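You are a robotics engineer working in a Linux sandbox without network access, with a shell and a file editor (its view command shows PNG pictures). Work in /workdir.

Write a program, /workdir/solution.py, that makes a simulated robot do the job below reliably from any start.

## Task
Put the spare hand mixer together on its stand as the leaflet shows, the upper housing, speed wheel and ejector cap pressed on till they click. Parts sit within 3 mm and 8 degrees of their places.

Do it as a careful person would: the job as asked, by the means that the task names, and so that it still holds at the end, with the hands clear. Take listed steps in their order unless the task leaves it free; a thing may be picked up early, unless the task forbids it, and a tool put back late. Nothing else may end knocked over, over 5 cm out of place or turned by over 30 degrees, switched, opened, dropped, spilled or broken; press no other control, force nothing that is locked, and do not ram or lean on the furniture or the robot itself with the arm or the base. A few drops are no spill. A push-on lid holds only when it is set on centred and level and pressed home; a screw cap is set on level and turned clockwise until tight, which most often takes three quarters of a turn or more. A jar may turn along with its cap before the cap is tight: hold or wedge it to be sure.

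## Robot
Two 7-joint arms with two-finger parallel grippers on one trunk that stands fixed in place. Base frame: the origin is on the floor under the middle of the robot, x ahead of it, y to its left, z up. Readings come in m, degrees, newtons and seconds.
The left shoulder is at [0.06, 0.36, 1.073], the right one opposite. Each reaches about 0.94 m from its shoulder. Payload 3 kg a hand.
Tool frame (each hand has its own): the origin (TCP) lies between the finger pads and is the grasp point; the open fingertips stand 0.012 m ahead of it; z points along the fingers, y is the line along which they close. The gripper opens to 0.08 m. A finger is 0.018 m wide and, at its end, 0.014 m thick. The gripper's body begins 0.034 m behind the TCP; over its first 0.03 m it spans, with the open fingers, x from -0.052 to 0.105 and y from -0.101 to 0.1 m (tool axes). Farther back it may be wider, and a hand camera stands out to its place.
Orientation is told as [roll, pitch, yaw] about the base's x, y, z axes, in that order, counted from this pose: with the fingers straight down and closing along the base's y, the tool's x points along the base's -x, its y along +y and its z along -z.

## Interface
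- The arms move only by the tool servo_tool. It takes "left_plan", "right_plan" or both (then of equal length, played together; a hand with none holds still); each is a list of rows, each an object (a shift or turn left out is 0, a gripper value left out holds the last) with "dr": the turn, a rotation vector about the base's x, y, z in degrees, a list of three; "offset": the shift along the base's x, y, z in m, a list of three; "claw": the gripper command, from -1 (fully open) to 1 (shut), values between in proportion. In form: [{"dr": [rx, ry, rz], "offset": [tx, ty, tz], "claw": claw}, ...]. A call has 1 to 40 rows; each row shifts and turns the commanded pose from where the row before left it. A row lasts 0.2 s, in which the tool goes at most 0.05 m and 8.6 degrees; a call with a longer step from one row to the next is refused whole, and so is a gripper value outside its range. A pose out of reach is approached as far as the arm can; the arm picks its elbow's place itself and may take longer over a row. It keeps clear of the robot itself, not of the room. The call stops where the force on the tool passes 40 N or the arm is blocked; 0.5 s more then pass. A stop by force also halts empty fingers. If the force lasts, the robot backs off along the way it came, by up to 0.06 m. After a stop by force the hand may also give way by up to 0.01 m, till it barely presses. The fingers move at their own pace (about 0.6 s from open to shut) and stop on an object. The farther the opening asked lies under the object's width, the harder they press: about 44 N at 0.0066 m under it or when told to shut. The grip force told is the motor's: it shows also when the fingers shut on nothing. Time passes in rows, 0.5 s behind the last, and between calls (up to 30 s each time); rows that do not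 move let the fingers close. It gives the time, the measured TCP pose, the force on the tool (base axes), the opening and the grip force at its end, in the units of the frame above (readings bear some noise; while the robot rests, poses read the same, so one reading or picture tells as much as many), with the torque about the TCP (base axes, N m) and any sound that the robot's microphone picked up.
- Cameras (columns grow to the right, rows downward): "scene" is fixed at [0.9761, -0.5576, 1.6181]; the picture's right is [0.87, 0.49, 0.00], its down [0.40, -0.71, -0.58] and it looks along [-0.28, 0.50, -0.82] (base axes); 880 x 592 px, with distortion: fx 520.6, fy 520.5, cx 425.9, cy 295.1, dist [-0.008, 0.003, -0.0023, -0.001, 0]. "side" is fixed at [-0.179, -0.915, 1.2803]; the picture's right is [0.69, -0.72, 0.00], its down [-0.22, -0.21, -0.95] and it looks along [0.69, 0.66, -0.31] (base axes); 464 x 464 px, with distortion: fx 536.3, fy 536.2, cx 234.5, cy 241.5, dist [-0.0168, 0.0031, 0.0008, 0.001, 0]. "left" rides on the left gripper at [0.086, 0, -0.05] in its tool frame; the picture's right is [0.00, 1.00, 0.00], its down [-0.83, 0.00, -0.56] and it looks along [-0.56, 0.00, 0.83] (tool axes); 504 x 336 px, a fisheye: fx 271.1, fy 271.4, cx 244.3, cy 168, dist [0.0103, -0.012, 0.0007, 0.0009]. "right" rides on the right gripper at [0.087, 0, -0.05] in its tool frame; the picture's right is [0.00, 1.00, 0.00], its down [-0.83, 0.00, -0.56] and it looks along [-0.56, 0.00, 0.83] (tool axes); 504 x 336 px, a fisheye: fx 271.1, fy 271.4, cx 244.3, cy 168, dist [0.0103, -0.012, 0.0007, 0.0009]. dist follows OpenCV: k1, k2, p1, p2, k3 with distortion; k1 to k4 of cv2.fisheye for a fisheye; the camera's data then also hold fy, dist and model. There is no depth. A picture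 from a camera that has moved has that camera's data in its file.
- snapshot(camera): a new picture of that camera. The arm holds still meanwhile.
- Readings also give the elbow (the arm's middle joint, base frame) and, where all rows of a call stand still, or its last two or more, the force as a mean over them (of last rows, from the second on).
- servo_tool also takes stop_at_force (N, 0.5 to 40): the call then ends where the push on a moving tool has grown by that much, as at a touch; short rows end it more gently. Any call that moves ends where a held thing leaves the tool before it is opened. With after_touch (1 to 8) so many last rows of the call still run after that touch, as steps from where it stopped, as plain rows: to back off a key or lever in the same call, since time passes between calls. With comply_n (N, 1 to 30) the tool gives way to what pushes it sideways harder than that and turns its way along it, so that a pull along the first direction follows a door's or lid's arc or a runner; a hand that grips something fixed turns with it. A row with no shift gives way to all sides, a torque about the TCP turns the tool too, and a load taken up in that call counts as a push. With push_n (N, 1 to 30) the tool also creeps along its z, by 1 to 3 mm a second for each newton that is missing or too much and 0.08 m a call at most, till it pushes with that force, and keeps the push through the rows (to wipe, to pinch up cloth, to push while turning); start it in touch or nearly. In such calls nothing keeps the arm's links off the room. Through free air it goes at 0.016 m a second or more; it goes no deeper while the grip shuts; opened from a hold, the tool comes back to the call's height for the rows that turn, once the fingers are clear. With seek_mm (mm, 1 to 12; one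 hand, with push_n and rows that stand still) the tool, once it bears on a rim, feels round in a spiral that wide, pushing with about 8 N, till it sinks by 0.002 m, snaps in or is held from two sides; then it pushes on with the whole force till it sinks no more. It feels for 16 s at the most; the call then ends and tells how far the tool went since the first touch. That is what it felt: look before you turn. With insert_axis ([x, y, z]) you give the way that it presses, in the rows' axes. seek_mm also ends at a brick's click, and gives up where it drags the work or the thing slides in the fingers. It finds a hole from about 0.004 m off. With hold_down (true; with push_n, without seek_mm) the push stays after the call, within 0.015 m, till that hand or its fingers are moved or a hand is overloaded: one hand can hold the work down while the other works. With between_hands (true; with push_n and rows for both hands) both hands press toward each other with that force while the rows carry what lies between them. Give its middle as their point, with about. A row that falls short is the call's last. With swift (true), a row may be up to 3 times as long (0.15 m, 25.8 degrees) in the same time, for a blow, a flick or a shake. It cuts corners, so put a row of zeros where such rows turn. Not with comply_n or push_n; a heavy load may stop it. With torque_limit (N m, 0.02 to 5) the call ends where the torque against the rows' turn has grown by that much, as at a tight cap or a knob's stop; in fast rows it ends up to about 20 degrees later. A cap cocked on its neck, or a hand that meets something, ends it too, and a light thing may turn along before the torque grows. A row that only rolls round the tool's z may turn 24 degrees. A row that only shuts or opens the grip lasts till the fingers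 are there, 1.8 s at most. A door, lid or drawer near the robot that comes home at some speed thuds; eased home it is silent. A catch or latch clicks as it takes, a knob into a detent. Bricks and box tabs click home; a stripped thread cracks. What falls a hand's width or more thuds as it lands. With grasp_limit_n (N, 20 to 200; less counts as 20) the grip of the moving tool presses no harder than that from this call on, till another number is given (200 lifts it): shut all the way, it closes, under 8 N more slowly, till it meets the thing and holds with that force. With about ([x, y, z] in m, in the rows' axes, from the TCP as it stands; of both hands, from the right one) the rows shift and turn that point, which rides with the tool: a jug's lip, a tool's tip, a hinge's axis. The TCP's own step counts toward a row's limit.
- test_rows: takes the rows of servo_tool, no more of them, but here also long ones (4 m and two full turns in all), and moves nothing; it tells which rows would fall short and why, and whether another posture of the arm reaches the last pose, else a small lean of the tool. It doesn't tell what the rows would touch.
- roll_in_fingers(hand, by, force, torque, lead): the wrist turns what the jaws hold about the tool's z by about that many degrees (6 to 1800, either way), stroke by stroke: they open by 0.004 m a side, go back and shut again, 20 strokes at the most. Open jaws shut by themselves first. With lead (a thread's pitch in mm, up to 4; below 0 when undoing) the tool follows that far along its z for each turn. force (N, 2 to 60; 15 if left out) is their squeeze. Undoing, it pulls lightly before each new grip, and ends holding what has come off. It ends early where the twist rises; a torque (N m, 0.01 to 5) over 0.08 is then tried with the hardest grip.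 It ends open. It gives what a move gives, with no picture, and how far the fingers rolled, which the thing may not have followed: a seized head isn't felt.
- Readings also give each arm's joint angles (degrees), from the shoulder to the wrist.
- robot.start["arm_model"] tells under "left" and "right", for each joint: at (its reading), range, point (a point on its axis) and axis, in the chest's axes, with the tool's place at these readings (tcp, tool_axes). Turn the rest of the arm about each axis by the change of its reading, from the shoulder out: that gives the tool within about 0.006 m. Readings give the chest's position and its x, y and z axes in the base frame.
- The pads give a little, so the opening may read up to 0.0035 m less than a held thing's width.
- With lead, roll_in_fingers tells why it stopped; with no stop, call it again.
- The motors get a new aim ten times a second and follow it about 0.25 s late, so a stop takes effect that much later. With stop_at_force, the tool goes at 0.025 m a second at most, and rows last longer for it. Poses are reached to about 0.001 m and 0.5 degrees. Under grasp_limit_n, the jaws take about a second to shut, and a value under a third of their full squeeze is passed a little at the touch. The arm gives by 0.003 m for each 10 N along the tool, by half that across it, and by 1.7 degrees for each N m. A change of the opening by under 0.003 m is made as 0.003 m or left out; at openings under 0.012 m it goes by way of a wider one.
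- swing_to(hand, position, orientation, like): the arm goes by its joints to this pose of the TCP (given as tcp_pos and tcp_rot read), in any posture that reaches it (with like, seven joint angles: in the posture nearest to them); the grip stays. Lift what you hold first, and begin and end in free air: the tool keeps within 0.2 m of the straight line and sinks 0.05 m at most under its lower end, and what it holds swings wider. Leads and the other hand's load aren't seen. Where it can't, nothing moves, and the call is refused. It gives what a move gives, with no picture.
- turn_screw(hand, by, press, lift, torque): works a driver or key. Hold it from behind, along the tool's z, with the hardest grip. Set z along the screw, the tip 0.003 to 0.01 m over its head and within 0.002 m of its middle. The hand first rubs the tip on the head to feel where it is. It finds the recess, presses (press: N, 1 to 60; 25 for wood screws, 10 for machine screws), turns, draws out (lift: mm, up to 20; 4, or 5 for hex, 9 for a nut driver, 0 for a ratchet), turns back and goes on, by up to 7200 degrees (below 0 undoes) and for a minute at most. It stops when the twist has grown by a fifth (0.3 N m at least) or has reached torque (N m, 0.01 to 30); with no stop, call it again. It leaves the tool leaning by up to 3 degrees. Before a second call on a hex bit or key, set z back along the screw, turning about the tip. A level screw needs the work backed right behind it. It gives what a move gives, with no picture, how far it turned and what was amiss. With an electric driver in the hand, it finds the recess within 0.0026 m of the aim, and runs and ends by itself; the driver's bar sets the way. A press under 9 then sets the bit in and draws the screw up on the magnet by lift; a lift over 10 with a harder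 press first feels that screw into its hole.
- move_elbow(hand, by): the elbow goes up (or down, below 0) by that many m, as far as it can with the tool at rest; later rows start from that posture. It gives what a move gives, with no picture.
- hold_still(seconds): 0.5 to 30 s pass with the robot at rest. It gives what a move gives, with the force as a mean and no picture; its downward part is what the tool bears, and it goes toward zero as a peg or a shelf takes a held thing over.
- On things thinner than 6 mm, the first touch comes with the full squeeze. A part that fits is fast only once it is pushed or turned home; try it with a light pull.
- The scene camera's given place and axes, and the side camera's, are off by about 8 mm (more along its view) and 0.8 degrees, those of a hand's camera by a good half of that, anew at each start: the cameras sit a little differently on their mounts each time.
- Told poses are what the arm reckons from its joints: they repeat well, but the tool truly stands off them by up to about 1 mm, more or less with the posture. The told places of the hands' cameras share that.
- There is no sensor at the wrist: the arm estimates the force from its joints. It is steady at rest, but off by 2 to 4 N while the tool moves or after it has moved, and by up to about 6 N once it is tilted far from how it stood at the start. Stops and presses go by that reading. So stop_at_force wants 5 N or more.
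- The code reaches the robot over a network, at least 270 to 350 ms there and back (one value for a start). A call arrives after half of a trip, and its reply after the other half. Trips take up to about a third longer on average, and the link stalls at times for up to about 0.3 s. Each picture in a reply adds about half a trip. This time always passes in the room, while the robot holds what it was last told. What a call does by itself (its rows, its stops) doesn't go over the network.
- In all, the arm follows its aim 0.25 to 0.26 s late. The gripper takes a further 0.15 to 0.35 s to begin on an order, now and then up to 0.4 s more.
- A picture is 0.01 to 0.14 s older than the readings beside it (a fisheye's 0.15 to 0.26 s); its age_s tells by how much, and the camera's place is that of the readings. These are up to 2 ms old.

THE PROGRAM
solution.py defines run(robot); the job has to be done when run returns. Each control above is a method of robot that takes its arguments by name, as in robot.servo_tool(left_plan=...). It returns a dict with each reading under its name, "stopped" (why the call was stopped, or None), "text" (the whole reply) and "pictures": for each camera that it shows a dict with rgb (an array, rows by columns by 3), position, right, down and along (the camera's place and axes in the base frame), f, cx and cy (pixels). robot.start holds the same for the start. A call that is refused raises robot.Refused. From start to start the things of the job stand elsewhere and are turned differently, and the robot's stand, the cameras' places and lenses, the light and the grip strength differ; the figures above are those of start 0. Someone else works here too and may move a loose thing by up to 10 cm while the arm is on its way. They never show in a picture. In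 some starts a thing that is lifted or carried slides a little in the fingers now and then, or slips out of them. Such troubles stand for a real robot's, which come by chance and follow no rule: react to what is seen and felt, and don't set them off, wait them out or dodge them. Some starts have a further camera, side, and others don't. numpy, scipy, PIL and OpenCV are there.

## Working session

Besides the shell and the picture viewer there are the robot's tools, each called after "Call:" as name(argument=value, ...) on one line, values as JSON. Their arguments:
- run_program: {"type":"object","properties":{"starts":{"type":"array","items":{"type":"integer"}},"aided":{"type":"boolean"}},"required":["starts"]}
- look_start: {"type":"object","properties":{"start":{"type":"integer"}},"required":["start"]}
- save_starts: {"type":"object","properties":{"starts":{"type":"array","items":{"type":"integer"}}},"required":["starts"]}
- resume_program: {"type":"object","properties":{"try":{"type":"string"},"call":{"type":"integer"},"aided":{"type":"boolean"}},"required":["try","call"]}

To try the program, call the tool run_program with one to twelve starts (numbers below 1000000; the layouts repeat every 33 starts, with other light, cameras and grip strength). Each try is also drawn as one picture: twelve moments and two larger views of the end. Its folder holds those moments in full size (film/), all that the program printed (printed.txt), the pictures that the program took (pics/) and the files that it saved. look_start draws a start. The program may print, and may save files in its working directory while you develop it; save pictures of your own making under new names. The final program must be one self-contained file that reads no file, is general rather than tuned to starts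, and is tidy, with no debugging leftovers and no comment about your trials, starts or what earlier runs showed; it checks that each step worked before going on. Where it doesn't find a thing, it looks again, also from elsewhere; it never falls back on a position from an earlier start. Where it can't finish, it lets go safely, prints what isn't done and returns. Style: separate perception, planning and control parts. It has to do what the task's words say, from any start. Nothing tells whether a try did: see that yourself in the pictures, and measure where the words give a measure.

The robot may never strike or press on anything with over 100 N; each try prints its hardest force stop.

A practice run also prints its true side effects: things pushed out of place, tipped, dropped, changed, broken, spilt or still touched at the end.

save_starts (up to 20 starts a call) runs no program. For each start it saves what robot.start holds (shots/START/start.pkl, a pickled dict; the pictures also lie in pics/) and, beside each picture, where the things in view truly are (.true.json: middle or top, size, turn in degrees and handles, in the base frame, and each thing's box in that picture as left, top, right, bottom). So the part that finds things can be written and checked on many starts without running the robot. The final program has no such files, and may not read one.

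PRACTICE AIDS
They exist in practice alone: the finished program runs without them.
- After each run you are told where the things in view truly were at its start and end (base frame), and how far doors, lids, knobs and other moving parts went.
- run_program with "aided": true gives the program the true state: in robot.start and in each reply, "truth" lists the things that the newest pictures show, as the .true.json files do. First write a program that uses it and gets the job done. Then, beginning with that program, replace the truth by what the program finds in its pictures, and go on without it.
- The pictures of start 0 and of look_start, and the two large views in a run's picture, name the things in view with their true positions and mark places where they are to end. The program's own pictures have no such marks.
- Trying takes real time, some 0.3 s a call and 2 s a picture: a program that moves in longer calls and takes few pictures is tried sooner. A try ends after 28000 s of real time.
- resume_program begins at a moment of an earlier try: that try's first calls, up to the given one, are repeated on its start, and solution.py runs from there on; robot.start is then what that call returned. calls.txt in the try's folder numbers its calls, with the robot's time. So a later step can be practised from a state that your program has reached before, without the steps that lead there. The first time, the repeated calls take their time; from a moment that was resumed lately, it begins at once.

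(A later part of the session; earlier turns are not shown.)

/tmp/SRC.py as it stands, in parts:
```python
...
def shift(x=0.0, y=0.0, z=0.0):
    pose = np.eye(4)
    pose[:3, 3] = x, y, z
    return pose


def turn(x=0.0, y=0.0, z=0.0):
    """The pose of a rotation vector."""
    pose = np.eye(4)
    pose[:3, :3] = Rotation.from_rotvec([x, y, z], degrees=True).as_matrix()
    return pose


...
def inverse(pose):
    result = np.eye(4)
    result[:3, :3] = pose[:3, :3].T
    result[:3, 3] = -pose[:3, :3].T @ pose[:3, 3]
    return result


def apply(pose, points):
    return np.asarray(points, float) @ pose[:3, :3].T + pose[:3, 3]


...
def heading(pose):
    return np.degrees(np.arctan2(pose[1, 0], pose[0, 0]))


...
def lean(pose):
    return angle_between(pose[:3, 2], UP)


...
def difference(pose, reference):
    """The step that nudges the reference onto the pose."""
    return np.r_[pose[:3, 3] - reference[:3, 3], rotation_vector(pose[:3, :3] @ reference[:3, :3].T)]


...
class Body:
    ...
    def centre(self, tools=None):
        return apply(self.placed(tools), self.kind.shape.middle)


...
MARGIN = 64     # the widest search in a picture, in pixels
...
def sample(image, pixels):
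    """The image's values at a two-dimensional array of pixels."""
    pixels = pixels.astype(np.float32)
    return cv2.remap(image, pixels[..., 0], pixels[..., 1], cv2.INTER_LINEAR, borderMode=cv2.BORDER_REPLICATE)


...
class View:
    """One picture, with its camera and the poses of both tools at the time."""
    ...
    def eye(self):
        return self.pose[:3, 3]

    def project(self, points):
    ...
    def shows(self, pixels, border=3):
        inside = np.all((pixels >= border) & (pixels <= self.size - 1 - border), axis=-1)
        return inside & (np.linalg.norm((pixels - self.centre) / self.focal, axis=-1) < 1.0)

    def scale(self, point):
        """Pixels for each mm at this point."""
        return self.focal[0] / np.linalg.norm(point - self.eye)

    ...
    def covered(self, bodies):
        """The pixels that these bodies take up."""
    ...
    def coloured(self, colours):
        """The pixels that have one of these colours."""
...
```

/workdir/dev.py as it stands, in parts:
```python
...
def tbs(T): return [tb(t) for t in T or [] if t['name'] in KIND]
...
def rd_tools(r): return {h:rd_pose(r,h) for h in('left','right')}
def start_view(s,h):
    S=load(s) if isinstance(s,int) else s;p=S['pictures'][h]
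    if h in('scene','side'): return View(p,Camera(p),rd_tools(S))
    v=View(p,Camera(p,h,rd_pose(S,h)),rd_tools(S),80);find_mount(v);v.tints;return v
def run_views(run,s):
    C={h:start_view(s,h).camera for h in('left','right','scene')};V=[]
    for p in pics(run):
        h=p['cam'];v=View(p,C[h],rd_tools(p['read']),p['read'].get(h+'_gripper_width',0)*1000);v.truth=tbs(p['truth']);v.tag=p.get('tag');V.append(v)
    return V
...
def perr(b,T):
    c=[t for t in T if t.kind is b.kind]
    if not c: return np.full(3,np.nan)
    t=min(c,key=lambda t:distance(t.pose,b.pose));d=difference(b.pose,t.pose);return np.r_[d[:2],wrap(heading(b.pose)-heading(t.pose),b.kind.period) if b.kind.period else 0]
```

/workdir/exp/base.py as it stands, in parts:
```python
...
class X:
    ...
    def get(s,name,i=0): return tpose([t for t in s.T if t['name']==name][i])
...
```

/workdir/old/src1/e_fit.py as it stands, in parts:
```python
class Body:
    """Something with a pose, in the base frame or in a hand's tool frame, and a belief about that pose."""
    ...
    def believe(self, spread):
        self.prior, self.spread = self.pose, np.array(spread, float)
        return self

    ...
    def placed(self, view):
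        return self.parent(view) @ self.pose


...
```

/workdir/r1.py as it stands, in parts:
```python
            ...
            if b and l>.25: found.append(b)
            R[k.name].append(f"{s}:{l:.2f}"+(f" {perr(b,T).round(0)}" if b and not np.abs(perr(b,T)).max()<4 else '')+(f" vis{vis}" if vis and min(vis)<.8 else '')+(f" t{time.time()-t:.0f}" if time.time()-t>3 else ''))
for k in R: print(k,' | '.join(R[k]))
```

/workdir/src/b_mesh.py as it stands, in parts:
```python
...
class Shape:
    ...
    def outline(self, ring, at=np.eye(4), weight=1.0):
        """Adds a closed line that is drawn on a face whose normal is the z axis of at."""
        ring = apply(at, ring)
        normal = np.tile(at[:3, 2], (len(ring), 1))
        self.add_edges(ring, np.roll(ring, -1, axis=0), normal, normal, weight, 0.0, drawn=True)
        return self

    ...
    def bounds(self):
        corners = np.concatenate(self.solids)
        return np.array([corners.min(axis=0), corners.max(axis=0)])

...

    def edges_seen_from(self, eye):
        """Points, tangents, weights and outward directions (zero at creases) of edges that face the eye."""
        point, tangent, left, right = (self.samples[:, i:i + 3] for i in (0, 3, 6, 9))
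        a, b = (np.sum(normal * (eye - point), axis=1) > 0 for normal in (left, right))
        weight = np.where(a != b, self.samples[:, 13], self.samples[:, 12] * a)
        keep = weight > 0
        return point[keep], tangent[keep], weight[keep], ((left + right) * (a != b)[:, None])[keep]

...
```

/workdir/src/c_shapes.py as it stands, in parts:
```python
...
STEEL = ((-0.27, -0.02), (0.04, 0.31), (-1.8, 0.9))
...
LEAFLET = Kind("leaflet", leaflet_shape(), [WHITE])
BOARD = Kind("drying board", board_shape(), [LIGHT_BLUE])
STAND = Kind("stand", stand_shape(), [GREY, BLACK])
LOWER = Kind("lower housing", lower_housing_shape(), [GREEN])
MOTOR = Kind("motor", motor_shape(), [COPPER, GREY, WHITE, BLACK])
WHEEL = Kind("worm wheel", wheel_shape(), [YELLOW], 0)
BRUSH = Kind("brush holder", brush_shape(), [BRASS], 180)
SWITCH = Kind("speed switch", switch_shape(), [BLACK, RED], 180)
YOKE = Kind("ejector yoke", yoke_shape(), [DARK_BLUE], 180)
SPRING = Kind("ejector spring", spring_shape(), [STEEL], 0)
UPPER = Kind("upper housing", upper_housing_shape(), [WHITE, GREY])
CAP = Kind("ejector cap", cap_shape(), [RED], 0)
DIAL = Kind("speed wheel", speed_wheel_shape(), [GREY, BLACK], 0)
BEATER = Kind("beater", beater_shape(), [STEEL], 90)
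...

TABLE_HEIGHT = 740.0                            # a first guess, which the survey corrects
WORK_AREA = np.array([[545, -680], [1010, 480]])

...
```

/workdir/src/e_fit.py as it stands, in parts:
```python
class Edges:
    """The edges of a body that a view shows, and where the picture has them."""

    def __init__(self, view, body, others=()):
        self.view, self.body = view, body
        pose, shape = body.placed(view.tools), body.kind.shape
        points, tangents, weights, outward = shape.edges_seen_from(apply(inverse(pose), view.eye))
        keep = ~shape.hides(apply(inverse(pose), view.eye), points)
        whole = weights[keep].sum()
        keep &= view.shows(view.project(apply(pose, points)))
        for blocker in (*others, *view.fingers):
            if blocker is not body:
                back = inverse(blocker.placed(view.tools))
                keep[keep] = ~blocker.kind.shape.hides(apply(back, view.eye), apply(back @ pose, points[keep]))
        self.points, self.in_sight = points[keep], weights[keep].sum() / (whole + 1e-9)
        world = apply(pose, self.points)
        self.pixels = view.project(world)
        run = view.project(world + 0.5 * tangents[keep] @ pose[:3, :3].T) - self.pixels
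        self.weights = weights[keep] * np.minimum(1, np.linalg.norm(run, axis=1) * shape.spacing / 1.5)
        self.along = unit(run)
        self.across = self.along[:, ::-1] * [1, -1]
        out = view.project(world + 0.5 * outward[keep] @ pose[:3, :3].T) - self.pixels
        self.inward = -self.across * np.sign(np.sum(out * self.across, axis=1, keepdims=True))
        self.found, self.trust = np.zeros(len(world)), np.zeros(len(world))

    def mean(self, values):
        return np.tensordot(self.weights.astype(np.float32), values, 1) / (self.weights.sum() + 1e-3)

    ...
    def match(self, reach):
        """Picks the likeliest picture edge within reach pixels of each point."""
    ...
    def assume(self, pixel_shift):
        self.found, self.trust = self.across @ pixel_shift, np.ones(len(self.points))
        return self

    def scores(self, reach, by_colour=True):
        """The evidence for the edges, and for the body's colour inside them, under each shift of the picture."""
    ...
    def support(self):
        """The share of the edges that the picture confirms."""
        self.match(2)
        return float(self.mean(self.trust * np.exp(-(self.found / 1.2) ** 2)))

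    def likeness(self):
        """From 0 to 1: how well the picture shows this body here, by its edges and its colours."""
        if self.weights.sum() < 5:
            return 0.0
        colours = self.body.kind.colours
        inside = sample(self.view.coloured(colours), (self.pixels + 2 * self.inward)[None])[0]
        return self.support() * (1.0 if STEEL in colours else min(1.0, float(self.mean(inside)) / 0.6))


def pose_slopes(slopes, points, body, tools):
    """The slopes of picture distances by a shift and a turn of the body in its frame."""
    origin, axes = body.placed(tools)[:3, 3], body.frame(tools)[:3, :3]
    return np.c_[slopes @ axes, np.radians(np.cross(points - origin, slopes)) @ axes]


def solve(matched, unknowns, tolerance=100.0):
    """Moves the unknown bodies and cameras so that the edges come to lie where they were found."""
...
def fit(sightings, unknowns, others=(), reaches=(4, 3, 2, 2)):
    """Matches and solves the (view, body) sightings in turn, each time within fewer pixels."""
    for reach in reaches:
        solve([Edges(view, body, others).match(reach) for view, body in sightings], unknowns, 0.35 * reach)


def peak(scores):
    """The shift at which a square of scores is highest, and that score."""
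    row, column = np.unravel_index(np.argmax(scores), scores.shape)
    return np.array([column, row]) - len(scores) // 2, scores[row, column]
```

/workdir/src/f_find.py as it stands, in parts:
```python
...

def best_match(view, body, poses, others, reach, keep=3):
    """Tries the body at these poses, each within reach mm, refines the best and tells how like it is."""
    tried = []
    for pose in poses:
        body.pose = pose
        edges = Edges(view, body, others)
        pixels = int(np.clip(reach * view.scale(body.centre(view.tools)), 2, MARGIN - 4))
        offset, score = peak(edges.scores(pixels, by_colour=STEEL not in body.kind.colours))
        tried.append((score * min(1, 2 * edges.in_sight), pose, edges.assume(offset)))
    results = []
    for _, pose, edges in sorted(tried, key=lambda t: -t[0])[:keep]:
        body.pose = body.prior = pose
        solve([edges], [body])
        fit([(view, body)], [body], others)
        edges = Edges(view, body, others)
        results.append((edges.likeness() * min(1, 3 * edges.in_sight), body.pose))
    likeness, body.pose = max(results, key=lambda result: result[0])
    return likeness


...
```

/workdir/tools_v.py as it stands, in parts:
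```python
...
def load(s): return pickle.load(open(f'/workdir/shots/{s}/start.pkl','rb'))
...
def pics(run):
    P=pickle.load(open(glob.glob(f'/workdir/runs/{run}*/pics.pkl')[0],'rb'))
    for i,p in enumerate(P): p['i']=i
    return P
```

```bash
cd /workdir; python - <<'E'
p='src/e_fit.py';s=open(p).read()
s=s.replace('''    def __init__(self, view, body, others=()):
        self.view, self.body = view, body
        pose, shape = body.placed(view.tools), body.kind.shape
        points, tangents, weights, outward = shape.edges_seen_from(apply(inverse(pose), view.eye))
''','''    def __init__(self, view, body, others=(), most=3000):
        self.view, self.body = view, body
        pose, shape = body.placed(view.tools), body.kind.shape
        facing = shape.edges_seen_from(apply(inverse(pose), view.eye))
        points, tangents, weights, outward = (values[::len(values) // most + 1] for values in facing)
''')
old=s[s.index('    def likeness(self):'):s.index('def pose_slopes')]
new='''    def likeness(self):
        """From 0 to 1: how well the picture shows this body here, by its edges and its colours."""
        colours, rim = self.body.kind.colours, self.inward.any(axis=1)
        if self.weights.sum() < 5 or not rim.any():
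            return 0.0
        if STEEL in colours:
            return self.support()
        inside, outside = (sample(self.view.coloured(colours), (self.pixels + k * self.inward)[None])[0]
                           for k in (2, -4))
        within = self.view.covered([self.body])
        beyond = rim & (sample(within, (self.pixels - 4 * self.inward)[None])[0] == 0)
        spill = outside[beyond].mean() if beyond.any() else 0.0
        return float(self.support() * min(1.0, self.mean(inside) / 0.6) * min(1.0, 1.3 - spill))


'''
s=s.replace(old,new)
open(p,'w').write(s)

p='src/f_find.py';s=open(p).read()
s=s[:s.index('def best_match')]+'''def aligned(view, body, others, reach):
    """The score and the edges of the body under the best shift of the picture by up to reach mm."""
    edges = Edges(view, body, others, most=400)
    pixels = int(np.clip(reach * view.scale(body.centre(view.tools)), 2, MARGIN - 4))
    offset, score = peak(edges.scores(pixels, by_colour=STEEL not in body.kind.colours))
    return score * min(1, 2 * edges.in_sight), edges.assume(offset)


def likeness(views, body, others):
    """How well the views show the body where it is believed to be; nearer and freer views count more."""
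    seen = [Edges(view, body, others) for view in views]
    weights = np.array([edges.weights.sum() * edges.in_sight + 1e-6 for edges in seen])
    sight = min(1, 3 * max(edges.in_sight for edges in seen))
    return sight * float(weights @ [edges.likeness() for edges in seen] / weights.sum())


def best_match(view, body, poses, others, reach, keep=3):
    """Tries the body at these poses, each within reach mm, refines the best and tells how like it is."""
    tried = []
    for body.pose in poses:
        tried.append((*aligned(view, body, others, reach), body.pose))
    results = []
    for _, edges, pose in sorted(tried, key=lambda t: -t[0])[:keep]:
        body.pose = body.prior = pose
        solve([edges], [body])
        fit([(view, body)], [body], others)
        results.append((likeness([view], body, others), body.pose, pose))
    value, body.pose, body.prior = max(results, key=lambda result: result[0])
    return value


def colour_spots(view, kind, level, others):
    """Where patches of the kind's colour and size lie over the table, the clearest first."""
    shape, cell = kind.shape, 2.0
    ground = np.meshgrid(*(np.arange(low, high, cell) for low, high in WORK_AREA.T))
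    points = np.dstack([*ground, np.full_like(ground[0], level + min(0.6 * shape.bounds[1, 2], 40))])
    pixels = view.project(points)
    free = 1 - cv2.dilate(view.covered([*others, *view.fingers]), np.ones((5, 5), np.uint8))
    mask = sample(view.coloured(kind.colours[:1]) * free, pixels) * view.shows(pixels)
    width = (12 if kind is MOTOR else min(0.4 * shape.radius, 60)) / cell
    narrow, wide = (cv2.GaussianBlur(mask, (0, 0), k * width, borderType=cv2.BORDER_CONSTANT) for k in (1, 2))
    response = narrow - 0.8 * wide
    peaks = (response == ndimage.maximum_filter(response, int(3 * width) + 1)) & (response > 0.02)
    return list(points[peaks][np.argsort(-response[peaks])])


def recognise(view, kind, spots, level, others, rests=(np.eye(4),)):
    """The thing of this kind that best fits one of the spots, resting on the level in one of these ways."""
    shape, poses = kind.shape, []
    for rest in rests:
        for yaw in np.arange(0, max(kind.period, 1) if lean(rest) < 1 else 360, np.clip(600 / shape.radius, 6, 20)):
            pose = shift(z=level) @ turn(z=yaw) @ rest
            middle = apply(pose, shape.middle)
            poses += [shift(*spot[:2] - middle[:2]) @ pose for spot in spots]
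    body = Body(kind, np.eye(4))
    return body if poses and best_match(view, body, poses, others, 6 + 0.3 * shape.radius, 5) > 0.2 else None


def look_alikes(kind):
    """The turns about z under which a thing of this kind has nearly the same outline."""
    return [turn(z=angle) for angle in {360: (0, 180), 180: (0, 90)}.get(kind.period, (0,))]
'''
open(p,'w').write(s)
E
cat > src/g_bench.py <<'E'


class Bench:
    """What is known about the things on the table."""

    SURE = 0.4      # the likeness from which a thing counts as seen

    def __init__(self):
        self.level = TABLE_HEIGHT
        self.bodies = []

    def all(self, kind):
        return [body for body in self.bodies if body.kind is kind]

    def discover(self, views, kind):
        """Looks in the views for one more thing of this kind, where such things stand at first."""
        board = self.all(BOARD)[0] if kind in BOARD_WARE else None
        level = self.level + (BOARD_TOP if board else 0)
        guesses = []
        for view in views:
            if kind is BEATER:
                spots = [spot for spot in apply(board.pose, BOARD_SOCKETS)
                         if all(np.linalg.norm(spot - other.pose[:3, 3]) > 30 for other in self.all(BEATER))]
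            else:
                spots = colour_spots(view, kind, level, [body for body in self.bodies if body is not board])
            if board:
                spots = [spot for spot in spots if board.kind.shape.spans(apply(inverse(board.pose), spot))]
            guesses.append(recognise(view, kind, spots[:3], level, self.bodies))
        return self.adopt(views, [guess for guess in guesses if guess])

    def adopt(self, views, guesses):
        """Takes in the guess, or a look-alike of it, that all views agree with best."""
        results, tried = [], []
        for guess in guesses:
            for twin in look_alikes(guess.kind):
                body = Body(guess.kind, guess.pose @ shift(*guess.kind.shape.middle) @ twin
                            @ shift(*-guess.kind.shape.middle))
                if all(np.abs(difference(body.pose, pose)).max() > 4 for pose in tried):
                    tried.append(body.pose)
                    fit([(view, body) for view in views], [body], self.bodies, (6, 4, 3, 2))
                    results.append((likeness(views, body, self.bodies), body))
        value, body = max(results, key=lambda result: result[0], default=(0.0, None))
        self.dbg = sorted([round(r[0], 2) for r in results])[::-1]
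        if value < self.SURE:
            return None
        self.bodies.append(body)
        return body

    def calibrate(self, views, anchors):
        """Fits the cameras' mounts, and the table's height, to large things that are seen from several places."""
        unknowns = [*{view.camera: None for view in views}, *anchors]
        for anchor in anchors:
            anchor.believe((20, 20, 10, 0.05, 0.05, 20))
        pads = [(view, finger) for view in views for finger in view.fingers]
        sightings = [(view, anchor) for view in views for anchor in anchors if Edges(view, anchor).in_sight > 0.4]
        solve([Edges(*pad).match(2) for pad in pads]
              + [aligned(view, anchor, self.bodies, 15)[1] for view, anchor in sightings], unknowns, 3)
        fit(pads + sightings, unknowns, self.bodies, (4, 3, 2, 2, 2))
        self.level = np.mean([anchor.pose[2, 3] for anchor in anchors])
E
python - <<'E'
p='/workdir/src/b_mesh.py';s=open(p).read()
s=s.replace('''    def edges_seen_from''','''    def spans(self, point):
        """Tells whether the point lies over or under this shape."""
        return bool(np.all((point[:2] > self.bounds[0, :2]) & (point[:2] < self.bounds[1, :2])))

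    def edges_seen_from''')
open(p,'w').write(s)
p='/workdir/src/c_shapes.py';s=open(p).read()
s=s.replace('''TABLE_HEIGHT = 740.0 ''','''BOARD_WARE = (BEATER, WHEEL, SPRING)
BOARD_TOP = 8.0
BOARD_SOCKETS = [(-70, 35.5, BOARD_TOP), (10, 35.5, BOARD_TOP)]

TABLE_HEIGHT = 740.0 ''').replace('[1010, 480]','[1060, 480]')
open(p,'w').write(s)
E
cat > r2.py <<'E'
from dev import *
import collections
R=collections.defaultdict(list)
SS=[1,2,3,5,8,11,13,17,20,25,28,29]
for s in SS[int(sys.argv[1])::2]:
    V0={h:start_view(s,h) for h in('left','right','scene')};V=[];P=pickle.load(open(f'runs/012_start{s}/pics.pkl','rb'))
    for p in P:
        h=p['cam'];V.append(View(p,V0[h].camera,rd_tools(p['read']),p['read'].get(h+'_gripper_width',0)*1000))
    T=tbs(sum([p['truth'] for p in P],[]))
    B=Bench();VR=V[:3];VL=V[3:5]
    for k in (STAND,BOARD,None,LOWER,UPPER,MOTOR,YOKE,BRUSH,BRUSH,SWITCH,CAP,DIAL,BEATER,BEATER,WHEEL,WHEEL,SPRING,LEAFLET):
        t=time.time()
        if k is None:
            B.calibrate(VR+VL+[V0['left'],V0['right']],list(B.bodies));R['cal'].append(f"{s}:"+' '.join(f"{b.pose[2,3]-740:.1f}{perr(b,T).round(1)}" for b in B.bodies)+f" t{time.time()-t:.0f}");B.level=740
            continue
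        b=B.discover(VL if k in(BOARD,LOWER)+BOARD_WARE else VR[:2] if k is STAND else VR,k)
        R[k.name].append(f"{s}:"+','.join(f'{x*100:.0f}' for x in B.dbg[:3])+(f"{perr(b,T).round(0)}".replace(' ','') if b and k is not LEAFLET and not np.abs(perr(b,T)).max()<3 else '')+(f" t{time.time()-t:.0f}" if time.time()-t>5 else '')+(f' {b.pose[:2,3].round()} {heading(b.pose):.0f}' if k is LEAFLET and b else ''))
for k in R: print(k,' | '.join(R[k]))
E
export OMP_NUM_THREADS=1 OPENBLAS_NUM_THREADS=1; python r2.py 0 > /tmp/o0 2>&1 &  sleep 2; python r2.py 1 > /tmp/o1 2>&1; wait; cat /tmp/o0 /tmp/o1
```

```text
stand 1:69,53 | 3:67,50 t5 | 8:69,52,42 | 13:42,36,29[-8.-0.-0.] | 20:67,49 t6 | 28:63,50,35
drying board 1:72,58 | 3:81,65,59 | 8:80,62,60 | 13:84,50 | 20:50,42[5.1.0.] | 28:83,63,36
cal 1:-0.2[ 0.8 -0.7 -0.2] -0.3[ 0.8 -0.1 -0.5] t1 | 3:-1.2[ 0.2 -1.4 -0.3] -1.5[ 0.5 -1.   0.3] t1 | 8:-1.2[ 1.7 -0.4 -0.1] -0.5[ 1.2 -0.4  0.3] t1 | 13:-0.4[ 1.4 -0.9 -0.1] -0.2[ 0.5 -0.1  0.3] t1 | 20:-0.4[ 1.1 -0.4 -0.1] 0.0[ 0.7  0.2 -0.1] t1 | 28:-0.2[ 1.5 -0.9 -0.1] 0.4[ 0.9 -0.3 -0.1] t1
lower housing 1:51,44 | 3:57,50 | 8:63,56 | 13:66,58 t6 | 20:44,38 | 28:58,52
upper housing 1:79,65,25 t6 | 3:61,55,29 | 8:67,58,49 t8 | 13:66,54,43 t6 | 20:66,54,44 | 28:66,51,45
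motor 1:73,34 | 3:74,35 | 8:73,36 | 13:75,37 | 20:72,35 | 28:68,31
ejector yoke 1:86,10 | 3:83,9 | 8:86,10 | 13:81,10 | 20:83,10 | 28:81,8
brush holder 1:87,86,73 | 1:86,55 | 3:83,82,69 | 3:84,84,71 | 8:88,85,62 | 8:84,60 | 13:89,74 | 13:83,71 | 20:87,87,67 | 20:86,70 | 28:84,84,80 | 28:80,56
speed switch 1:70,69,38 | 3:78,32 | 8:73,34 | 13:71,50,39 | 20:69,69,37 | 28:66,65,38
ejector cap 1:93 | 3:92 | 8:94 | 13:94 | 20:91 | 28:91,91
speed wheel 1:92 | 3:90 | 8:95 | 13:90,89 | 20:91 | 28:89
beater 1:71 | 1:64,25[5.0.3.] | 3:75,74[0.-0.-9.] | 3:71,50 | 8:80,80[4.1.1.] | 8:77,64 | 13:77,73 | 13:73,73 | 20:67,53 | 20:57,53 | 28:72,64 | 28:34,24
worm wheel 1:66 | 1:62 | 3:67,65 | 3:66 | 8:72,71 | 8:69 | 13:76,74 | 13:74,74 | 20:63 | 20:56 | 28:73,71 | 28:71
ejector spring 1:49 | 3:68 | 8:60 | 13:65,65 | 20:42,40[107.-139.0.] | 28:61
leaflet 1:63,47,25 t7 [1018.  -80.] -100 | 3:78,53,47 [ 986. -241.] -80 | 8:80,31,23 [ 981. -169.] -91 | 13:50,50,36 [931.  -7.] 89 | 20:68,59,58 t5 [984.  14.] 88 | 28:60,59,35 t6 [986.  61.] 91
stand 2:69,53 t5 | 5:53,44 | 11:70,53 | 17:73,55,43 | 25:63,50,37 t6 | 29:67,49[3.2.1.]
drying board 2:81,64,34 | 5:82,66 | 11:85,64,43 | 17:60,48[3.0.0.] | 25:82,64 | 29:71,45
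cal 2:-0.8[ 1.1 -0.3  0.1] -0.5[0.5 0.  0.5] t1 | 5:-0.7[ 1.1 -1.5 -0.1] -1.1[ 1.6 -0.8  0.4] t1 | 11:-0.8[ 1.5 -0.8 -0.2] 0.0[ 1.4 -0.3 -0.1] t1 | 17:-1.4[ 1.1 -0.4 -0. ] -1.2[ 0.4 -0.  -0.4] t1 | 25:-1.2[ 0.9 -0.6 -0.1] -1.1[ 0.6 -0.6 -0. ] t1 | 29:-1.0[1.9 0.9 0.4] 0.4[-0.3  1.2 -0.1] t1
lower housing 2:62,55 t5 | 5:66,58,55 | 11:59,51 t6 | 17:68,60 | 25:68,61 | 29:50,43
upper housing 2:70,57,45 t7 | 5:54,41,40 | 11:66,56,51 t6 | 17:68,60,46 | 25:59,50,30 t7 | 29:62,55,42
motor 2:74,34 | 5:58,27 | 11:72,33 | 17:74,33 | 25:65,31 | 29:72,30
ejector yoke 2:87,11 | 5:70,70,7 | 11:86,12 | 17:83,11 | 25:81,81,8 | 29:86,86,10
brush holder 2:91,89,77 | 2:89,63 | 5:72,70,51 | 5:70,56 | 11:88,69 | 11:86,62 | 17:86,85,66 | 17:85,66 | 25:84,80,67 | 25:81,80,62 | 29:86,86,67 | 29:86,86,67
speed switch 2:75,74,38 | 5:61,38,32 | 11:67,67,40 | 17:70,69,39 | 25:69,69,31 | 29:72,72,34
ejector cap 2:96 | 5:85,85 | 11:95,95 | 17:89,89 | 25:89,89 | 29:93
speed wheel 2:94,94 | 5:78 | 11:93 | 17:92 | 25:90,90 | 29:94,94
beater 2:77 | 2:71 | 5:77 | 5:80,68 | 11:46,29[5.-0.13.] | 11:27,23 | 17:82,78 | 17:78,78 | 25:80,79 | 25:79 | 29:69 | 29:67
worm wheel 2:73,71 | 2:71 | 5:78 | 5:71,71 | 11:77 | 11:73 | 17:72,72 | 17:72 | 25:76,75 | 25:75 | 29:67 | 29:62
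ejector spring 2:62 | 5:64 | 11:63,34 | 17:66,65 | 25:71 | 29:44
leaflet 2:77,76,49 t6 [ 932. -226.] -91 | 5:54,42,23 [1015.  -83.] -93 | 11:61,58,53 [980. -10.] -91 | 17:48,46,39 t7 [ 995. -196.] -104 | 25:77,55,50 [960.  39.] -103 | 29:43,41,38 [ 989. -108.] 102
```

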